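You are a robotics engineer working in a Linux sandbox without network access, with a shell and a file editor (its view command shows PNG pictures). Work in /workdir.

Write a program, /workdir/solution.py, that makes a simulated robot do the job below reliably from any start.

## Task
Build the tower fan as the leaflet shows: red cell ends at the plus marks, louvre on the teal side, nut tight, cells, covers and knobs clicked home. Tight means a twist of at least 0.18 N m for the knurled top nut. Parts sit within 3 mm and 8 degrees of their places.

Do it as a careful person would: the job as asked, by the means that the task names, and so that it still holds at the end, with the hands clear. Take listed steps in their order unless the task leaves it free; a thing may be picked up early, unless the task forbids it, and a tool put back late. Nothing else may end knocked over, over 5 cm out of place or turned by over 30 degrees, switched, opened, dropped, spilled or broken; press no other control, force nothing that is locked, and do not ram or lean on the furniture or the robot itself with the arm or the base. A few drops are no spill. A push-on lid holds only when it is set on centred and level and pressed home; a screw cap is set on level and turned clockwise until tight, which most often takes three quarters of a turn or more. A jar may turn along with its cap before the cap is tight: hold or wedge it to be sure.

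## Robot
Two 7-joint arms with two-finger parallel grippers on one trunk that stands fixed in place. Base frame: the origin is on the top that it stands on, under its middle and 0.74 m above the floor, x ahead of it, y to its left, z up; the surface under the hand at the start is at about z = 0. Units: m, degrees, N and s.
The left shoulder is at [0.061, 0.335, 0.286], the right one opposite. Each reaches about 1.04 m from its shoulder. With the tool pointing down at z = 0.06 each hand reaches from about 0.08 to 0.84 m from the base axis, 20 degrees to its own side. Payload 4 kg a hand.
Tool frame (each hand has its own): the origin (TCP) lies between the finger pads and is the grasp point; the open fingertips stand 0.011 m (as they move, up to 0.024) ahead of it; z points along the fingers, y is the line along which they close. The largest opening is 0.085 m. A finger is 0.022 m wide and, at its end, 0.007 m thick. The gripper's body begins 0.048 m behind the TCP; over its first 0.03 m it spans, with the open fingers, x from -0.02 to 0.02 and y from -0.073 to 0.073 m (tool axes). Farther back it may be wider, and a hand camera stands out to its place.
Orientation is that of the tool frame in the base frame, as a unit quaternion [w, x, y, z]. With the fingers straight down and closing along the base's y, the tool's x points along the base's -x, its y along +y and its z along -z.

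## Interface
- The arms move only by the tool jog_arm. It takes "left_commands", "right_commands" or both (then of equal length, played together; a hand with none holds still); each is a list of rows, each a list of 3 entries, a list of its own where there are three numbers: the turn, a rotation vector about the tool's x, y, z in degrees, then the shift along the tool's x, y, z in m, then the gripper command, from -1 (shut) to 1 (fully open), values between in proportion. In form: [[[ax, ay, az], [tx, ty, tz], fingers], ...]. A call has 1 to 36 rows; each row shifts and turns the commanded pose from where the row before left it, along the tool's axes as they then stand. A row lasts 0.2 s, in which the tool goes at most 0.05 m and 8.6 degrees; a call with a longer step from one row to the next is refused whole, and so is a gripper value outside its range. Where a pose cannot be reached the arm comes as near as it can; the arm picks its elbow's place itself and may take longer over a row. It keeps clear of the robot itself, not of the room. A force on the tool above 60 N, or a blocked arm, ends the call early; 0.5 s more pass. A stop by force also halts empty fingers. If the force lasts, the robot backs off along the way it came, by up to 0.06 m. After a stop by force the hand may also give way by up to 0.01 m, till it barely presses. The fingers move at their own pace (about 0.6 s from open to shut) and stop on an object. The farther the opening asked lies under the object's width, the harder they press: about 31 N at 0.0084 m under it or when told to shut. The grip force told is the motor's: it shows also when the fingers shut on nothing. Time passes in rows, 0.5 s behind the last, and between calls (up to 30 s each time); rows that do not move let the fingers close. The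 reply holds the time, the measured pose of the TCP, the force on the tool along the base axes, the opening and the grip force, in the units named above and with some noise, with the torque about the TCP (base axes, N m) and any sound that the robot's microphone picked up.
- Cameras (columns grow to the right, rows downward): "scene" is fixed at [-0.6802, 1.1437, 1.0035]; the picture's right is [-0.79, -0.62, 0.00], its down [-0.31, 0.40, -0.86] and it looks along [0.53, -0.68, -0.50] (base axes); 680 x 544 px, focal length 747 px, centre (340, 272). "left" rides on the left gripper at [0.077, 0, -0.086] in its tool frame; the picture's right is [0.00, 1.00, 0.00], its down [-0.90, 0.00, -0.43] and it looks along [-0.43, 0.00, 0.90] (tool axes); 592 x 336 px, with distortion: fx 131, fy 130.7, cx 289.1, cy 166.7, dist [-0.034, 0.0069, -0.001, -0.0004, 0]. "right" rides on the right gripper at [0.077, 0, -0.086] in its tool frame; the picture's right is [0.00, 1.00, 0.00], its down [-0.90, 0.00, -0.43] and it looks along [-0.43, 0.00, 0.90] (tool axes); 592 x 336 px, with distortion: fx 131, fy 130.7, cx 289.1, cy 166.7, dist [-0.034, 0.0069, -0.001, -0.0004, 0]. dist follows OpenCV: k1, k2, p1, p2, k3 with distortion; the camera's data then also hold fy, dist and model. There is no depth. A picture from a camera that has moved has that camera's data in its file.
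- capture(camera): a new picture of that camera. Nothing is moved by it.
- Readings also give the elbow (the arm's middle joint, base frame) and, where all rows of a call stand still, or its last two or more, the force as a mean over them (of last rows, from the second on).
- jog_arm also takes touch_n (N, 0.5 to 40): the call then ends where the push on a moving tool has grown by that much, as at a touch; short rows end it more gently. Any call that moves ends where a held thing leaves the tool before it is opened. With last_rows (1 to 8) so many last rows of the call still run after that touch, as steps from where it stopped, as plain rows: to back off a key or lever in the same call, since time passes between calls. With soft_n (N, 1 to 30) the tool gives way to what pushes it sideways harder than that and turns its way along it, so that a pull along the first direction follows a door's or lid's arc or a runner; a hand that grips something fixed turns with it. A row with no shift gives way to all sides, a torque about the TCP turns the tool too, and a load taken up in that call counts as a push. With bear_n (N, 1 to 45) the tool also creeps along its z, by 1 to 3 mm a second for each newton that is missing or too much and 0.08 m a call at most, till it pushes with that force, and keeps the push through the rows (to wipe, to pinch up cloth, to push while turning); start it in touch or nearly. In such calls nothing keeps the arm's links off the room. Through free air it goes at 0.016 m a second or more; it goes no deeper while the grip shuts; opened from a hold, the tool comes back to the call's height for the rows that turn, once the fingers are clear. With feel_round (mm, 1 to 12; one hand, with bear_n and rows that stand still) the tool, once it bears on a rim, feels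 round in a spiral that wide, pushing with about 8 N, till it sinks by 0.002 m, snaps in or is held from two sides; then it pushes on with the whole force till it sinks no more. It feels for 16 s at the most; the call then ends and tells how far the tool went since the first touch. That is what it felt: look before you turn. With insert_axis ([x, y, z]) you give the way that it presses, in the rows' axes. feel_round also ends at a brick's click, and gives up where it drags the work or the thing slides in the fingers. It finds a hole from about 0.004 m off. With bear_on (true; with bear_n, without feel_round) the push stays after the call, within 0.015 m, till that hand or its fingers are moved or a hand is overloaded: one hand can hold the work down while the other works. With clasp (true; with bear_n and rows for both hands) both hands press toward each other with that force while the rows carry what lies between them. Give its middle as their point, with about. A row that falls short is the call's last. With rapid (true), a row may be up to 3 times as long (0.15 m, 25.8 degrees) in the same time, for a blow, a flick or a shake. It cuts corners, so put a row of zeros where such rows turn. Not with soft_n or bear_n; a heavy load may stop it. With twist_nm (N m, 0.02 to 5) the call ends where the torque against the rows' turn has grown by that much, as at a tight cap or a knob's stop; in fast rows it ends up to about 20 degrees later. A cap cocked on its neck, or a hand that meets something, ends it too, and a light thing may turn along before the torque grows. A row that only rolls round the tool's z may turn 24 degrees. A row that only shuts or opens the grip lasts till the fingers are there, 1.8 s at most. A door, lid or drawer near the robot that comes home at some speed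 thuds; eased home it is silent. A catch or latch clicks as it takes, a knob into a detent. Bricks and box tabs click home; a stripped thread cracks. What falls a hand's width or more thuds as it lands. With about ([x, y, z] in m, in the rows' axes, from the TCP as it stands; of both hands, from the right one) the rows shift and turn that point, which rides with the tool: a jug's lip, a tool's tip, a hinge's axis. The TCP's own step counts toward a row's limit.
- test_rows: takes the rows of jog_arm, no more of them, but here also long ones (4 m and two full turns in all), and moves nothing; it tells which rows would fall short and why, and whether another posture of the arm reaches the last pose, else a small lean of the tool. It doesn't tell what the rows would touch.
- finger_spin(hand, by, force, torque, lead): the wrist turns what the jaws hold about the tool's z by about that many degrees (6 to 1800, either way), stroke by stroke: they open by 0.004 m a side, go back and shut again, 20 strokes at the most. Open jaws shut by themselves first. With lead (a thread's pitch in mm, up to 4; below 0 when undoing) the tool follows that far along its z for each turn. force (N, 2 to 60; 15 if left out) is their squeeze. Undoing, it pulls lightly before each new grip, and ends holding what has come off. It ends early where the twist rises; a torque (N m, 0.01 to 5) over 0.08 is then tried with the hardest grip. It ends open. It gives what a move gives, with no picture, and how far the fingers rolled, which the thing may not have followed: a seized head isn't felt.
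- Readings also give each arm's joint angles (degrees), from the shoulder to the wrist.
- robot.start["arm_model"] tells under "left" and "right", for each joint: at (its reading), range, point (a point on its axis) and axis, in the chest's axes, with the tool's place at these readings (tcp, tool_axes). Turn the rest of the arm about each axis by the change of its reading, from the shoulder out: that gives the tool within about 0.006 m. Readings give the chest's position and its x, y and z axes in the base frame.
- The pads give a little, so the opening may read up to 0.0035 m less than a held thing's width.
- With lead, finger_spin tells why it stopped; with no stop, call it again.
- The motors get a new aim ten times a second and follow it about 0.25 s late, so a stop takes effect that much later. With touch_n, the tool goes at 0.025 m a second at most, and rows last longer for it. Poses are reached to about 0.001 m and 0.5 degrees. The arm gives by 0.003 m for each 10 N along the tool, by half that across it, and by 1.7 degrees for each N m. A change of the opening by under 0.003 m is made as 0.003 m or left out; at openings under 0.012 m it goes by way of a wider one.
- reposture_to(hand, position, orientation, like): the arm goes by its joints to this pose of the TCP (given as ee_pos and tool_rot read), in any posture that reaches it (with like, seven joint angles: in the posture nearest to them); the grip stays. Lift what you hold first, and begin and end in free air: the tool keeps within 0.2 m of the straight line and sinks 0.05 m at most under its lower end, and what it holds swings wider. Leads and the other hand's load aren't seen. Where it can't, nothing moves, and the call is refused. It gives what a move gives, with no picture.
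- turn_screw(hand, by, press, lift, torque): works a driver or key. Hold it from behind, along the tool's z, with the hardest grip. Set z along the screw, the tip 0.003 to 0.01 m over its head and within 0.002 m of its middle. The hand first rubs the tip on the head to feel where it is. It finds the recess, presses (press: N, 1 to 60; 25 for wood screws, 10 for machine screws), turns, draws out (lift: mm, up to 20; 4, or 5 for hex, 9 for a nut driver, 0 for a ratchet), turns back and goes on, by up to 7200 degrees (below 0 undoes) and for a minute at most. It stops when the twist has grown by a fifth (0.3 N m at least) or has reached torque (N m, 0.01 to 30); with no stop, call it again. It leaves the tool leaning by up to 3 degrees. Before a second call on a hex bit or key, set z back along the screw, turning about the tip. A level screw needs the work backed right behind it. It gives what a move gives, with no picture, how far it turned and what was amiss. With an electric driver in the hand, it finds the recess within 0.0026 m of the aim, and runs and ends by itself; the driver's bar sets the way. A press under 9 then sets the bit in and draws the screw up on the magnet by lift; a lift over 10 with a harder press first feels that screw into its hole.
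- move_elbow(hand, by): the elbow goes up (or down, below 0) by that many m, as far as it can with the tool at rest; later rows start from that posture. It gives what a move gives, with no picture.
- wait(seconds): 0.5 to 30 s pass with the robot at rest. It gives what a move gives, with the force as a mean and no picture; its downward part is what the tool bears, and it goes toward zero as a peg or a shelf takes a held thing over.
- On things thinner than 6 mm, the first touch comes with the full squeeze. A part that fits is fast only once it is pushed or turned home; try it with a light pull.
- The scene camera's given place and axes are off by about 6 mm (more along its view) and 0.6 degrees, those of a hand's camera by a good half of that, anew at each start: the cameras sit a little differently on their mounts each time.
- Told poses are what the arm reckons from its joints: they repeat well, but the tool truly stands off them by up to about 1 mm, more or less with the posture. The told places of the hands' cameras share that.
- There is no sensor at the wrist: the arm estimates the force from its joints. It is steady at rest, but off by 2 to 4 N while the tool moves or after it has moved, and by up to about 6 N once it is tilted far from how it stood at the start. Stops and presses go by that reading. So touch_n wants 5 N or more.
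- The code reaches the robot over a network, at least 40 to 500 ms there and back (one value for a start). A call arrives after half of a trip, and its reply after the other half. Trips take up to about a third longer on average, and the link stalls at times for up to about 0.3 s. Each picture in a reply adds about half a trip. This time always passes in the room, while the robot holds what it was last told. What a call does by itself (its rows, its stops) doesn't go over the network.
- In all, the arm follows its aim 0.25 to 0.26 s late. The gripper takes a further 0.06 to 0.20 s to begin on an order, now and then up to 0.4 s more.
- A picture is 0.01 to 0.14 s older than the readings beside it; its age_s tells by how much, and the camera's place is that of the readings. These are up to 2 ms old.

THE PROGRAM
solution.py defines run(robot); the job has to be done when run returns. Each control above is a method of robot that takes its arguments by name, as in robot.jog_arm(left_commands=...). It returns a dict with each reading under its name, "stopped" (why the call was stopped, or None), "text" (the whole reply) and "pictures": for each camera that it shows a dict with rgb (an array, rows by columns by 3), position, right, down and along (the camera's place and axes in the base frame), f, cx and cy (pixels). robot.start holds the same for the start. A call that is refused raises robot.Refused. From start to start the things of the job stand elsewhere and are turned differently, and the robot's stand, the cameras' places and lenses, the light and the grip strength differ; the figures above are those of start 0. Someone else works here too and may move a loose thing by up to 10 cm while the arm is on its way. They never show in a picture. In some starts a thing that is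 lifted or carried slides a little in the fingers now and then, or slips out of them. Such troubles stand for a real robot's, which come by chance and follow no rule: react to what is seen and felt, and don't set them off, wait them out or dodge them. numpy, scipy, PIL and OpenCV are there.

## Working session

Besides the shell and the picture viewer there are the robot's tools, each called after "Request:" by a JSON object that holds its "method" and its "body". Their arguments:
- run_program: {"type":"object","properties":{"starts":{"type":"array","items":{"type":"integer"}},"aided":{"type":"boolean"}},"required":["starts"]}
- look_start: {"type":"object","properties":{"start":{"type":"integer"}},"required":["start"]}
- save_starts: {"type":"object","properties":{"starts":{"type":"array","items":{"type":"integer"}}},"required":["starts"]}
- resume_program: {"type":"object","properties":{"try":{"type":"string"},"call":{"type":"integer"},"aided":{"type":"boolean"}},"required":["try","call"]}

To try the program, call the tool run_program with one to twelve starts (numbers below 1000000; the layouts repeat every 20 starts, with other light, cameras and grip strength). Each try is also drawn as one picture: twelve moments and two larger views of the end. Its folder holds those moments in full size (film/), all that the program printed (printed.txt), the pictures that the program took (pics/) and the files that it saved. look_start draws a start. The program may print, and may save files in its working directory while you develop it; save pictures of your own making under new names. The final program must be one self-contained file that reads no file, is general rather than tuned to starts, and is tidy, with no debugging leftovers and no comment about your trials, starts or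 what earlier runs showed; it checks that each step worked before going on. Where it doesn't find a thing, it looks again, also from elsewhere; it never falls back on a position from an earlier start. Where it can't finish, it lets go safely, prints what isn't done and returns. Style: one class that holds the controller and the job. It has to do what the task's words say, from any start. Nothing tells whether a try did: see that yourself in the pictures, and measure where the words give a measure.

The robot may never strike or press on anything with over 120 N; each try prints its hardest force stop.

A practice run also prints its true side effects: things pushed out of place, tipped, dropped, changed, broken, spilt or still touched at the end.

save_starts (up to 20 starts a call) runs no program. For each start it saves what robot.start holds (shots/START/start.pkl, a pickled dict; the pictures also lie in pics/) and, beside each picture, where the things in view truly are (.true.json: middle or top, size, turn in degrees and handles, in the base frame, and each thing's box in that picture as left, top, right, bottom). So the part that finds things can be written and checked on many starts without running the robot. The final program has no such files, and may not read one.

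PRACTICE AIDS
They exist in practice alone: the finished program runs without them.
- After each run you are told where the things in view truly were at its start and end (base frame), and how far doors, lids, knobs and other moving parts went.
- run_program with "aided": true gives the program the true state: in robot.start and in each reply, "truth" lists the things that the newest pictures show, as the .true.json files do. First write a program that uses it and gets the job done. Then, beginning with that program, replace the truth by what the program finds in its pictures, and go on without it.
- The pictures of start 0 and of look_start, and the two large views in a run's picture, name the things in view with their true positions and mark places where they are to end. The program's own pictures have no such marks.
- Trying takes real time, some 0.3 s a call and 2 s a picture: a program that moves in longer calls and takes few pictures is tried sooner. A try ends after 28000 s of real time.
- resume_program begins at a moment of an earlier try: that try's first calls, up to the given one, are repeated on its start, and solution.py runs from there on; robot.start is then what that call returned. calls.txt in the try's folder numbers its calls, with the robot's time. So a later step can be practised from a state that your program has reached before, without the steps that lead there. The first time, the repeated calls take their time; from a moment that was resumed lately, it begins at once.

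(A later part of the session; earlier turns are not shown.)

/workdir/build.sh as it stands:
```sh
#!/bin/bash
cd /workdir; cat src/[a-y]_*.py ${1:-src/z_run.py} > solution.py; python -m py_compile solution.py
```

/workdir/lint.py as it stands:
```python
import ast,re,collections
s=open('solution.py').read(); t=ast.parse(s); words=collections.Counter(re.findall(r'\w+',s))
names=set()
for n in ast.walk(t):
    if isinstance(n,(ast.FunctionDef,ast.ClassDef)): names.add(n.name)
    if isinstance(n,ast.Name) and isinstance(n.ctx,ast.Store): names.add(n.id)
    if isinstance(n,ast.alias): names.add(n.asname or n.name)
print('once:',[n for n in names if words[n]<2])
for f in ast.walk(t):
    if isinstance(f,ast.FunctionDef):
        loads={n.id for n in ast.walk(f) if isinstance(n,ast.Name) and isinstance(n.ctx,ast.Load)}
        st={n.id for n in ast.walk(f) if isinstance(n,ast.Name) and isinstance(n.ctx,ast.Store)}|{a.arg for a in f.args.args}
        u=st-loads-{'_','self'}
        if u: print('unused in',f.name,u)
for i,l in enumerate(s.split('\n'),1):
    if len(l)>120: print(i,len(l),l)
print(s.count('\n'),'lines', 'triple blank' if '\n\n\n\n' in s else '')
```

```bash
cd /workdir && cat src/m_plan.py src/n_handling.py
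```

```text
    # ------------------------------------------------------------ choosing grips and places

    def put_way(self, hand, kind, in_hand, width, goals, solids, near):
        """The best way down to one of the goals for a part that is held as `in_hand` tells."""
        paths = []
        for goal in goals:
            bottom = limits_of(posed(goal, KINDS[kind].solids))[0][2]
            lift = 0.05 if kind == "base" else max(CARRY_HEIGHT - bottom, 0.04)
            ends = [turn @ inverse(in_hand) for turn in KINDS[kind].turns]
            paths += [line(raised(goal, lift), goal, 7) @ end for end in ends if (goal @ end)[2, 2] < 0.2]
        return best_way(self.arms[hand], paths, hand_beads(loosened(width)), solids, near)

    def take_way(self, hand, part, grip, solids):
        """The best way to a grip, with the fingers wide open if there is room; the way and the opening."""
        targets = [part.pose @ turn @ grip.pose for turn in KINDS[part.kind].turns]
        paths = [way_down(at) for at in targets if at[2, 2] < -0.3 and abs(at[2, 1]) < 0.5]
        for play in (16 * MM, 8 * MM):
            opening = min(grip.width + play, WIDEST)
            way = best_way(self.arms[hand], paths, hand_beads(opening), solids, self.rests[hand])
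            if way:
                return way, opening
        return None, None

    def plan(self, part, goals, choice):
        """The hand, grip and way that take a part up so that it can be put at one of the goals, or None."""
        best = None
        solids = {hand: self.obstacles(hand, part, at_rest=True) for hand in HANDS}
        body = posed(part.pose, KINDS[part.kind].solids)
        for grip, hand in itertools.product(sorted(choice, key=lambda g: g.cost), HANDS):
            if best and grip.cost + 1 >= best.cost:
                break
            take, opening = self.take_way(hand, part, grip, solids[hand] + body)
            if take and (not best or grip.cost + take.cost < best.cost):
                put = self.put_way(hand, part.kind, inverse(grip.pose), grip.width, goals, solids[hand], take.joints)
                if put and (not best or grip.cost + take.cost + put.cost < best.cost):
                    best = Plan(hand, part, grip, opening, take, grip.cost + take.cost + put.cost)
        return best

    def has_room(self, pose, limit):
        """Whether the parts still to come can be built in, at a cost under `limit`, on a base at `pose`."""
        passing = [thing for thing in self.things if self.base in (thing, thing.host) or thing.askew]
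        solids = {hand: self.obstacles(hand, *passing, at_rest=True) for hand in HANDS}
        tower = bulk(Thing("base", pose))
        for step in STEPS:
            goals = [raised(pose @ step.seat, step.release)]
            ways = (self.put_way(hand, step.kind, inverse(grip.pose), grip.width, goals, solids[hand] + tower,
                                 self.rests[hand]) for grip in KINDS[step.kind].grips for hand in HANDS)
            if not self.seated(step) and not any(way and way.cost < limit for way in ways):
                return False
            tower += bulk(Thing(step.kind, pose @ step.seat))
        return True

    def free_places(self, thing, margin):
        """Places on the table in front of the robot where a thing can stand, and how much room each has round it."""
        places = lattice(((0.15, 0.39), (-0.3, 0.3)), 0.012)[::5, ::5].reshape(-1, 3)
        solids = self.others(thing, *self.riders(thing)) + self.fixtures()
        room = clearance(solids, places[:, None], np.array([np.linalg.norm(KINDS[thing.kind].solids[0].half)]), 0.1)
        return places[room > margin, :2], room[room > margin]

    def open_places(self, part, rest):
        """Poses just over the table for a part that is to rest in the given way with much room round it."""
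        places, room = self.free_places(part, 0.005)
        merit = self.rng.normal(room.round(2), 0.005) - 0.05 * np.linalg.norm(places - OPEN_MIDDLE, axis=1)
        kind, yaw = KINDS[part.kind], yaw_of(self.base.pose)
        is_disc = len(kind.turns) >= len(ROUND) and abs(rest[2, 2]) > 0.9
        places = places[spread_out(places, merit, 0.05, 1)[:5]]
        return [standing(x, y, LEEWAY, yaw + turn) @ resting(kind, rest) for x, y in places
                for turn in range(0, 360, 360 if is_disc else 60)]

    # ------------------------------------------------------------ taking and letting go

    def take(self, parts, goals, spare=False):
        """Takes up one of the parts in a grip that suits the goals. False if there is no such grip."""
        for _ in range(3):
            plans = (self.plan(part, goals, spare_grips(part) if spare else KINDS[part.kind].grips) for part in parts)
            plan = min(filter(None, plans), key=lambda p: p.cost, default=None)
            if plan is None:
                return False
            path = self.hover(plan.hand, plan.part, plan.opening, plan.way)
            if path is not None:
                self.grasp(plan, path)
                return True
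        raise Setback(f"the {parts[0].kind} keeps moving")

    def hover(self, hand, part, opening, way):
        """Brings a hand over a part and looks. Gives the way's poses by that look, or None if it needs a new way."""
        planned = part.pose
        self.make_way_for(hand)
        if opening < self.jaws[hand]:
            self.set_jaws(hand, opening)
        self.travel(hand, way.joints)
        self.jaws[hand] = opening
        self.move(hand, way.poses[1], rest=3)
        self.aim_at(part, self.look(hand))
        length, angle = gap(planned, part.pose)
        if length < 7 * MM and angle < 8:
            return part.pose @ inverse(planned) @ way.poses
        self.move(hand, way.poses[0])
        return None

    def approach(self, part, paths, costs, opening):
        """Brings a hand to the hovering place on one of some ways down to a part. Gives the hand and its way."""
        paths = [inverse(part.pose) @ path for path in paths]
        for _ in range(3):
            ways = {hand: best_way(self.arms[hand], [part.pose @ path for path in paths], hand_beads(opening),
                                   self.obstacles(hand, part, at_rest=True), self.joints(hand), costs)
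                    for hand in HANDS}
            hand = min(filter(ways.get, HANDS), key=lambda side: ways[side].cost, default=None)
            path = self.hover(hand, part, opening, ways[hand]) if hand else None
            if path is not None:
                self.move(hand, path[1])
                return hand, path
        raise Setback(f"the {part.kind} cannot be reached")

    def grasp(self, plan, path):
        hand, part, grip = plan.hand, plan.part, plan.grip
        self.move(hand, path[1])
        self.move(hand, path[-1], touch_n=12, rest=1)
        self.set_jaws(hand, 0)
        if abs(self.opening(hand) - grip.width) > 4 * MM:
            self.set_jaws(hand, plan.opening)
            raise self.lost(part, "is not between the fingers")
        self.held = SimpleNamespace(
            hand=hand, part=part, width=self.opening(hand), in_hand=inverse(grip.pose), grasped=inverse(grip.pose),
            spread=LEANING_HOLD if part.host or part.askew else SQUARE_HOLD, was_askew=part.askew, setbacks=0)
        part.host = None
        self.move(hand, path[1], pace=0.015)
        self.move(hand, path[0], rest=2)

    def load_pose(self):
        return self.tool(self.held.hand) @ self.held.in_hand

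    def lower(self, height, force, pace):
        """Lowers the part in hand straight down to a height, or until it pushes with `force`."""
        hand = self.held.hand
        return self.jog(hand, raised(self.aim[hand], height - self.load_pose()[2, 3]), touch_n=force, pace=pace)

    def let_go(self, clear):
        """Opens the fingers a little and rises to the height `clear`."""
        hold, hand, self.held = self.held, self.held.hand, None
        self.set_jaws(hand, loosened(hold.width))
        self.jog(hand, raised(self.aim[hand], 0.025), pace=0.01)
        self.aim[hand] = self.tool(hand)
        self.move(hand, raised(self.aim[hand], max(clear - self.aim[hand][2, 3], 0)), rest=2)

    def way_for_load(self, goals):
        hold, hand = self.held, self.held.hand
        return self.put_way(hand, hold.part.kind, hold.in_hand, hold.width, goals,
                            self.obstacles(hand, at_rest=True), self.joints(hand))

    def carry_to(self, goals):
        """Carries the part in hand to the start of its way down to one of the goals, and gives that way."""
        hand, way = self.held.hand, self.way_for_load(goals)
        if way is None:
            raise Setback(f"there is no way to put the {self.held.part.kind} down")
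        self.make_way_for(hand)
        self.travel(hand, way.joints)
        self.move(hand, way.poses[0], rest=2)
        return way

    def set_down(self, goals):
        """Sets the part in hand down on the table, from one of the goals, which are just over it."""
        hold, hand, part = self.held, self.held.hand, self.held.part
        way = self.carry_to(goals)
        goal = way.poses[-1] @ hold.in_hand
        goal = shifted(resting(KINDS[part.kind], goal[:3, :3]), goal[:3, 3] * (1, 1, 0))
        if not hold.setbacks:
            self.move(hand, raised(way.poses[-1], 0.04))
        self.lower(goal[2, 3] - 5 * MM, 7, 0.002)
        self.note(part, righted(KINDS[part.kind], goal))
        self.let_go(way.poses[-1][2, 3] + 0.06)
        if hold.was_askew or hold.setbacks:
            self.forget(part)
        else:
            self.aim_at(part, self.look(hand))

    def put_aside(self):
        """Sets the part in hand down in the open, upright if that can be done."""
        part = self.held.part
        choices = ([raised(place, spare) for place in self.open_places(part, rest)]
                   for rest in KINDS[part.kind].rests + [self.load_pose()[:3, :3]] for spare in (0, 0.012))
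        self.set_down(next(filter(self.way_for_load, choices), []))

    def bring_out(self, parts, seat):
        """Sets a part that no grip takes to its seat down where one does, or at least turns or pushes it that way."""
        name, kind = parts[0].kind, KINDS[parts[0].kind]
        for turn, rest in enumerate(kind.rests[:1] + kind.rests):
            goals = self.open_places(parts[0], rest)
            if not turn:
                handy = (goal for goal in goals if self.plan(Thing(name, raised(goal, -LEEWAY)), [seat], kind.grips))
                goals = list(itertools.islice(handy, 6))
            if goals and self.take(parts, goals, spare=True):
                return self.set_down(goals)
        if not parts[0].host:
            self.nudge(parts[0])

    def nudge(self, part):
        """Pushes a loose part toward more room with the shut fingertips."""
        body, fingers = posed(part.pose, KINDS[part.kind].solids), hand_beads(0)
        beads, around = beads_in(body), self.fixtures() + self.others(part)
        paths, costs = [], []
        for heading in self.rng.uniform(0, 20) + np.arange(0, 360, 20):
            along = spin(EZ, heading)[:, 0]
            ahead = beads[:, :3] + np.outer((0.3, 0.6, 1), NUDGE * along)[:, None]
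            room = clearance(around, ahead, np.zeros(len(beads)), NUDGE).mean()
            behind = part.pose[:3, 3] - np.outer(np.arange(100) * MM, along)
            start = behind[distance(body[0], behind) > 15 * MM][0]
            start[2] = max(start[2] - 6 * MM, 1.5 * MM)
            for at, cost in zip(*touches(start, heading + np.array([90, 270]), LEANS[:7])):
                if clearance(body, placed_beads(np.array(way_down(at)), fingers), fingers[:, 3]).min() > 2 * MM:
                    paths.append(way_down(at) + [shifted(at, NUDGE * along)])
                    costs.append(cost - 100 * room + 10 * np.linalg.norm((start + NUDGE * along)[:2] - OPEN_MIDDLE))
        hand, path = self.approach(part, paths, costs, 0)
        self.forget(part)
        self.jog(hand, raised(path[-2], -3 * MM), touch_n=6, pace=0.002)
        self.jog(hand, shifted(self.aim[hand], path[-1][:3, 3] - path[-2][:3, 3]), touch_n=10, pace=0.004)
        self.jog(hand, blend(self.aim[hand], path[-2], 0.2))
        self.move(hand, raised(self.aim[hand], HOVER), pace=0.015)

    def move_base(self):
        """Carries the base to the nearest place that gives the hands room round it. False if that cannot be done."""
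        if not self.plan(self.base, [raised(self.base.pose, LEEWAY)], KINDS["base"].grips):
            return False
        places = self.free_places(self.base, -0.01)[0]
        apart = np.linalg.norm(places - self.base.pose[:2, 3], axis=1)
        places = places[np.argsort(apart)][np.sort(apart) > 0.015][::3]
        for limit, (x, y) in itertools.product((AMPLE, CRAMPED), places):
            goal = standing(x, y, LEEWAY, yaw_of(self.base.pose))
            if self.has_room(goal, limit) and self.take([self.base], [goal]):
                self.roomy = goal
                self.set_down([goal])
                return True
        return False

    def fetch(self, step):
        """Takes up a part for a step, in a grip in which it can be built in."""
        for limit in np.linspace(CRAMPED, AMPLE, 4):
            parts = [thing for thing in self.things if thing.kind == step.kind and not thing.step]
            if not parts:
                raise Setback(f"the {step.name} is not to be seen")
            parts = [part for part in parts if part.askew or part.host is self.base] or parts
            seat = raised(self.base.pose @ step.seat, step.release)
            steady = [part for part in parts if part.kind in dict(RACKED) or nearest_rest(part)[1] < 5]
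            if self.take(steady, [seat]):
                return
            if self.has_room(self.base.pose, limit) or not self.move_base():
                self.bring_out(parts, seat)
                self.find_lost_parts([])
        raise Setback(f"no grip suits the {step.name}")
```

```bash
cd /workdir && grep -n "second knob\|LOST\|== " runs/032_start176/log.txt | tail -20 | cut -c1-160; n=$(grep -n "finds no free way" runs/032_start176/log.txt | head -1 | cut -d: -f1); sed -n "$((n-25)),$((n+22))p" runs/032_start176/log.txt | grep -v things | cut -c1-220
```

```text
21:== second cell call 93 clock 210.4 cpu 56
41:== first cover call 147 clock 322.2 cpu 67
54:== second cover call 182 clock 387.9 cpu 71
67:== ring motor call 213 clock 444.7 cpu 73
77:== first drum call 235 clock 484.6 cpu 74
87:== second drum call 256 clock 517.2 cpu 76
97:== third drum call 278 clock 550.3 cpu 77
107:== first side call 298 clock 581.0 cpu 78
121:== second side call 329 clock 635.9 cpu 79
135:== louvre call 358 clock 687.0 cpu 80
153:== mesh call 394 clock 747.2 cpu 82
167:== top plate call 423 clock 799.5 cpu 83
180:== nut call 455 clock 851.3 cpu 85
219:== first knob call 517 clock 1164.3 cpu 98
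232:== second knob call 550 clock 1219.6 cpu 100
235:  LOST 562 jog_arm [170.0, -183.0, 177.0] after 14.0 s  heard: thud stopped in row 11 (left hand): the held thing left the to
236:second knob: the knob has left the fingers
255:second knob: the left arm finds no free way
257:second knob: there is no way to put the knob down
259:second knob: there is no way to put the knob down
  # 548 jog_arm {'touch_n': 34} [193.5, -47.4, 178.0] z None F [-0.9, 0.8, 5.2] Tz 0.11 w 0.0 |  heard: snap TOUCH
  pressed knob 34 excess -1.1 clicked True
== second knob call 550 clock 1219.6 cpu 100
  aim 555 knob [0.64, 0.65] [0.67, 0.68] moved [-0.2, -0.5, -0.0] err [-0.8, -0.3, -0.0] yaw 0 tilt 0.0/0
  grasp left pitch -24 / -24 [136.0, -330.0, 7.0] w 16.0 32.0 cost 2.1
  LOST 562 jog_arm [170.0, -183.0, 177.0] after 14.0 s  heard: thud stopped in row 11 (left hand): the held thing left the to
second knob: the knob has left the fingers
  RECOVER 562
  INSPECT 643 knob [187.0, -255.0, 10.0] sup 0.97 ([186.0, -255.0, 7.0], 'err [-0.7, 0.4, -0.6] yaw 0 tilt 90.0/90')
  BRING_OUT 643 [([186.0, -255.0, 7.0], 90)]
  aim 648 knob [0.74] [] moved [-0.7, -0.6, 0.0] err [-1.3, -0.2, -0.6] yaw 0 tilt 90.0/90
  grasp left pitch 0 / 0 [186.0, -255.0, 7.0] w 14.0 30.0 cost 1.4
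  set down knob [345.0, 120.0, 10.0] err [158.0, 375.0, 2.1] yaw 0 tilt 90.0/90
  INSPECT 692 knob [345.0, 120.0, 10.0] sup 0.94 ([345.0, 121.0, 7.0], 'err [-0.2, -0.8, -0.6] yaw 0 tilt 90.0/90')
  BRING_OUT 692 [([345.0, 121.0, 7.0], 90)]
  aim 696 knob [0.62] [] moved [0.7, 1.2, 0.0] err [0.5, 0.4, -0.6] yaw 0 tilt 90.0/90
  grasp left pitch -24 / 66 [346.0, 122.0, 7.0] w 15.0 31.0 cost 3.3
  REFUSED 702 reposture_to [335.0, 60.0, 191.0] [-0.0, 28.0, -5.0, 129.0, 111.0, -59.0, -16.0] knob posture_to was refused: it found no way there; nothing moved
  REFUSED 704 reposture_to [277.0, 155.0, 203.0] [-15.0, 35.0, 2.0, 130.0, 130.0, -76.0, -12.0] knob posture_to was refused: it found no way there; nothing moved
  REFUSED 705 reposture_to [344.0, 70.0, 198.0] [-1.0, 27.0, -4.0, 127.0, 115.0, -60.0, -9.0] knob posture_to was refused: it found no way there; nothing moved
  REFUSED 706 reposture_to [390.0, 15.0, 184.0] [9.0, 28.0, -6.0, 122.0, 108.0, -49.0, 9.0] knob posture_to was refused: it found no way there; nothing moved
  REFUSED 707 reposture_to [393.0, 96.0, 165.0] [1.0, 22.0, -5.0, 133.0, 100.0, -40.0, 13.0] knob posture_to was refused: it found no way there; nothing moved
  REFUSED 708 reposture_to [295.0, 68.0, 166.0] [-2.0, 32.0, -6.0, 133.0, 112.0, -57.0, -9.0] knob posture_to was refused: it found no way there; nothing moved
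second knob: the left arm finds no free way
  RECOVER 708
second knob: there is no way to put the knob down
  RECOVER 710
second knob: there is no way to put the knob down
  RECOVER 712
  # 720 jog_arm {'touch_n': 7} [377.5, -69.4, 20.1] z 9.9 F [1.5, 1.1, 1.1] Tz -0.08 w 0.0156 |  TOUCH
  set down knob [375.0, -90.0, 7.0] err [30.0, -212.0, -1.0] yaw 0 tilt 0.0/90
  INSPECT 801 knob [375.0, -89.0, 10.0] sup 1.05 ([375.0, -88.0, 7.0], 'err [-0.8, -0.5, 0.0] yaw 0 tilt 0.0/0')
  aim 808 knob [0.59, 0.59] [0.69, 0.69] moved [0.6, -0.1, -0.0] err [-0.2, -0.6, -0.0] yaw 0 tilt 0.0/0
  grasp right pitch -12 / -12 [376.0, -89.0, 7.0] w 16.0 32.0 cost 2.0
  hold 817 [0.61, 0.63] 0.38 moved [-0.2, 0.0, 0.3] [-0.0, -0.0, 0.0] err [-0.9, -1.3, -1.1] yaw 0 tilt 0.4/0 | nominal [-0.9, -1.0, -0.9] yaw 0 tilt 0.3/0
  tower 817 0.71 moved [0.2, -0.4, -0.3] err [-0.7, -0.5, 0.7] yaw -0.4 tilt 0.0/0
  hold 820 [0.64, 0.64] 0.4 moved [0.0, 0.1, 0.1] [-0.1, -0.0, 0.0] err [-0.3, -1.0, -0.6] yaw 0 tilt 0.3/0 | nominal [-0.4, -1.0, -0.5] yaw 0 tilt 0.2/0
  tower 820 0.71 moved [0.1, -0.1, -0.2] err [-0.6, -0.6, 0.6] yaw -0.5 tilt 0.0/0
  home 147.1
  # 822 jog_arm {} [189.0, -98.6, 185.2] z 162.5 F [0.2, -0.8, 0.5] Tz 0.17 w 0.0156 | 
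  # 823 jog_arm {'touch_n': 14} [188.6, -99.0, 170.7] z 148.0 F [-0.5, -0.7, 2.1] Tz -0.16 w 0.0156 | 
  tower 830 0.62 moved [0.0, 0.1, -0.5] err [-0.6, -0.5, 0.1] yaw -0.0 tilt 0.0/0
  # 833 jog_arm {'touch_n': 34} [189.2, -103.8, 178.0] z None F [-0.3, -0.6, 4.4] Tz 0.13 w 0.0 |  heard: snap TOUCH
  pressed knob 34 excess -0.4 clicked True
END 838 1849.1
```

```bash
cd /workdir && for p in "finds no free way" "was stopped"; do n=$(grep -n "$p" runs/032_start178/log.txt | head -1 | cut -d: -f1); sed -n "$((n-14)),$((n+4))p" runs/032_start178/log.txt | grep -v things | cut -c1-260; echo ------; done
```

```text
  # 135 jog_arm {} [252.1, -135.1, 70.1] z 50.5 F [-0.5, -0.3, 0.4] Tz 0.22 w 0.0293 | 
  # 136 jog_arm {'touch_n': 8} [252.5, -135.9, 46.8] z 27.2 F [-0.3, 0.3, 0.2] Tz 0.13 w 0.0293 | 
  tower 143 0.71 moved [0.3, -0.0, 0.3] err [-0.1, -0.7, 1.0] yaw -0.6 tilt 0.0/0
  # 146 jog_arm {'touch_n': 34} [251.1, -143.4, 61.8] z None F [-1.9, 1.8, 3.6] Tz 0.12 w 0.0 |  heard: snap TOUCH
  pressed cover 34 excess -1.2 clicked True
== second cover call 148 clock 327.0 cpu 61
  aim 155 cover [0.75, 0.75] [0.81, 0.81] moved [0.3, -0.9, -0.0] err [1.2, -0.5, -0.0] yaw 0.0 tilt 0.0/0
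  grasp right pitch -36 / -36 [141.0, 267.0, 11.0] w 29.0 45.0 cost 1.6
  REFUSED 161 reposture_to [232.0, 261.0, 223.0] [51.0, 32.0, -12.0, 96.0, -47.0, 34.0, -0.0] cover posture_to was refused: it found no way there; nothing moved
  REFUSED 162 reposture_to [215.0, 195.0, 242.0] [45.0, 28.0, -15.0, 97.0, -38.0, 47.0, -12.0] cover posture_to was refused: it found no way there; nothing moved
  REFUSED 163 reposture_to [247.0, 274.0, 277.0] [40.0, 29.0, -25.0, 101.0, -62.0, 25.0, -76.0] cover posture_to was refused: it found no way there; nothing moved
  REFUSED 164 reposture_to [290.0, 225.0, 293.0] [56.0, 22.0, 3.0, 95.0, -46.0, 41.0, -89.0] cover posture_to was refused: it found no way there; nothing moved
  REFUSED 165 reposture_to [165.0, -112.0, 202.0] [43.0, 20.0, 2.0, 115.0, -18.0, 75.0, 17.0] cover posture_to was refused: it found no way there; nothing moved
  REFUSED 166 reposture_to [208.0, 291.0, 306.0] [49.0, 30.0, -14.0, 90.0, -54.0, 44.0, -29.0] cover posture_to was refused: it found no way there; nothing moved
second cover: the right arm finds no free way
  RECOVER 166
  REFUSED 169 reposture_to [234.0, 289.0, 297.0] [26.0, 37.0, -43.0, 99.0, -64.0, 25.0, -23.0] cover posture_to was refused: it found no way there; nothing moved
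  REFUSED 170 reposture_to [222.0, 73.0, 237.0] [22.0, 18.0, -33.0, 112.0, -27.0, 44.0, -47.0] cover posture_to was refused: it found no way there; nothing moved
  REFUSED 171 reposture_to [373.0, 337.0, 364.0] [17.0, 48.0, -61.0, 90.0, -68.0, 5.0, 48.0] cover posture_to was refused: it found no way there; nothing moved
------
  tower 391 0.77 moved [0.2, 0.1, -0.3] err [-0.2, -1.0, -0.3] yaw -0.4 tilt 0.0/0
  hold 394 [0.7, 0.7] 0.63 moved [-0.8, 0.0, -0.6] [0.0, -0.5, -0.1] err [-0.0, -0.9, 0.2] yaw -0.3 tilt 0.1/0 | nominal [-0.8, -2.9, 19.0] yaw -0.4 tilt 0.9/0
  tower 394 0.85 moved [-0.2, -0.1, -0.2] err [-0.5, -1.2, -0.5] yaw -0.4 tilt 0.0/0
  home 72.5
  # 396 jog_arm {} [215.9, -99.1, 162.3] z 91.1 F [-3.0, 0.5, 2.4] Tz 0.43 w 0.0538 | 
  # 397 jog_arm {'touch_n': 8} [215.6, -98.8, 145.2] z 74.0 F [-3.6, 0.2, 2.2] Tz 0.4 w 0.0538 | 
  tower 404 0.76 moved [0.3, 0.2, 0.4] err [-0.1, -1.0, -0.1] yaw -0.4 tilt 0.0/0
  # 407 jog_arm {'touch_n': 14} [216.1, -98.8, 157.5] z None F [0.3, -0.1, 0.5] Tz -0.05 w 0.0 |  TOUCH
  pressed side 14 excess -0.3 clicked False
== second side call 409 clock 820.5 cpu 121
  rack 413 0.73 moved [-1.3, 0.2, -0.0] 
  aim 413 side [0.73, 0.8] [] moved [-1.1, 0.1, -0.0] err [-0.6, -1.2, 0.6] yaw -0.6 tilt 0.2/0
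  grasp left pitch 24 / 24 [414.0, -353.0, 66.0] w 54.0 70.0 cost 1.6
  # 415 jog_arm {'touch_n': 12} [414.5, -347.7, 126.5] z None F [-1.8, 0.0, 0.4] Tz 0.2 w 0.0698 |  TOUCH
second side: the left hand was stopped: stopped in row 2 (left hand): the force on the tool changed by as much as was asked; the commanded pose now lies on the row's line, as far along as the tool got
  RECOVER 415
  rack 471 0.71 moved [-1.6, 0.3, 0.3] 
  aim 471 side [0.71, 0.76] [] moved [-1.3, 0.1, 0.3] err [-0.7, -1.1, 0.9] yaw -0.6 tilt 0.1/0
------
```

```bash
cd /workdir && ./build.sh && python lint.py && tail -8 solution.py && grep -n "truth\|open(\|pickle" solution.py
```

```text
once: ['run']
2197 lines 
                todo.pop(0)
        except Setback:
            print("Not done:", ", ".join(step.name for step in todo))
        self.withdraw()


def run(robot):
    FanBuilder(robot).build()
```

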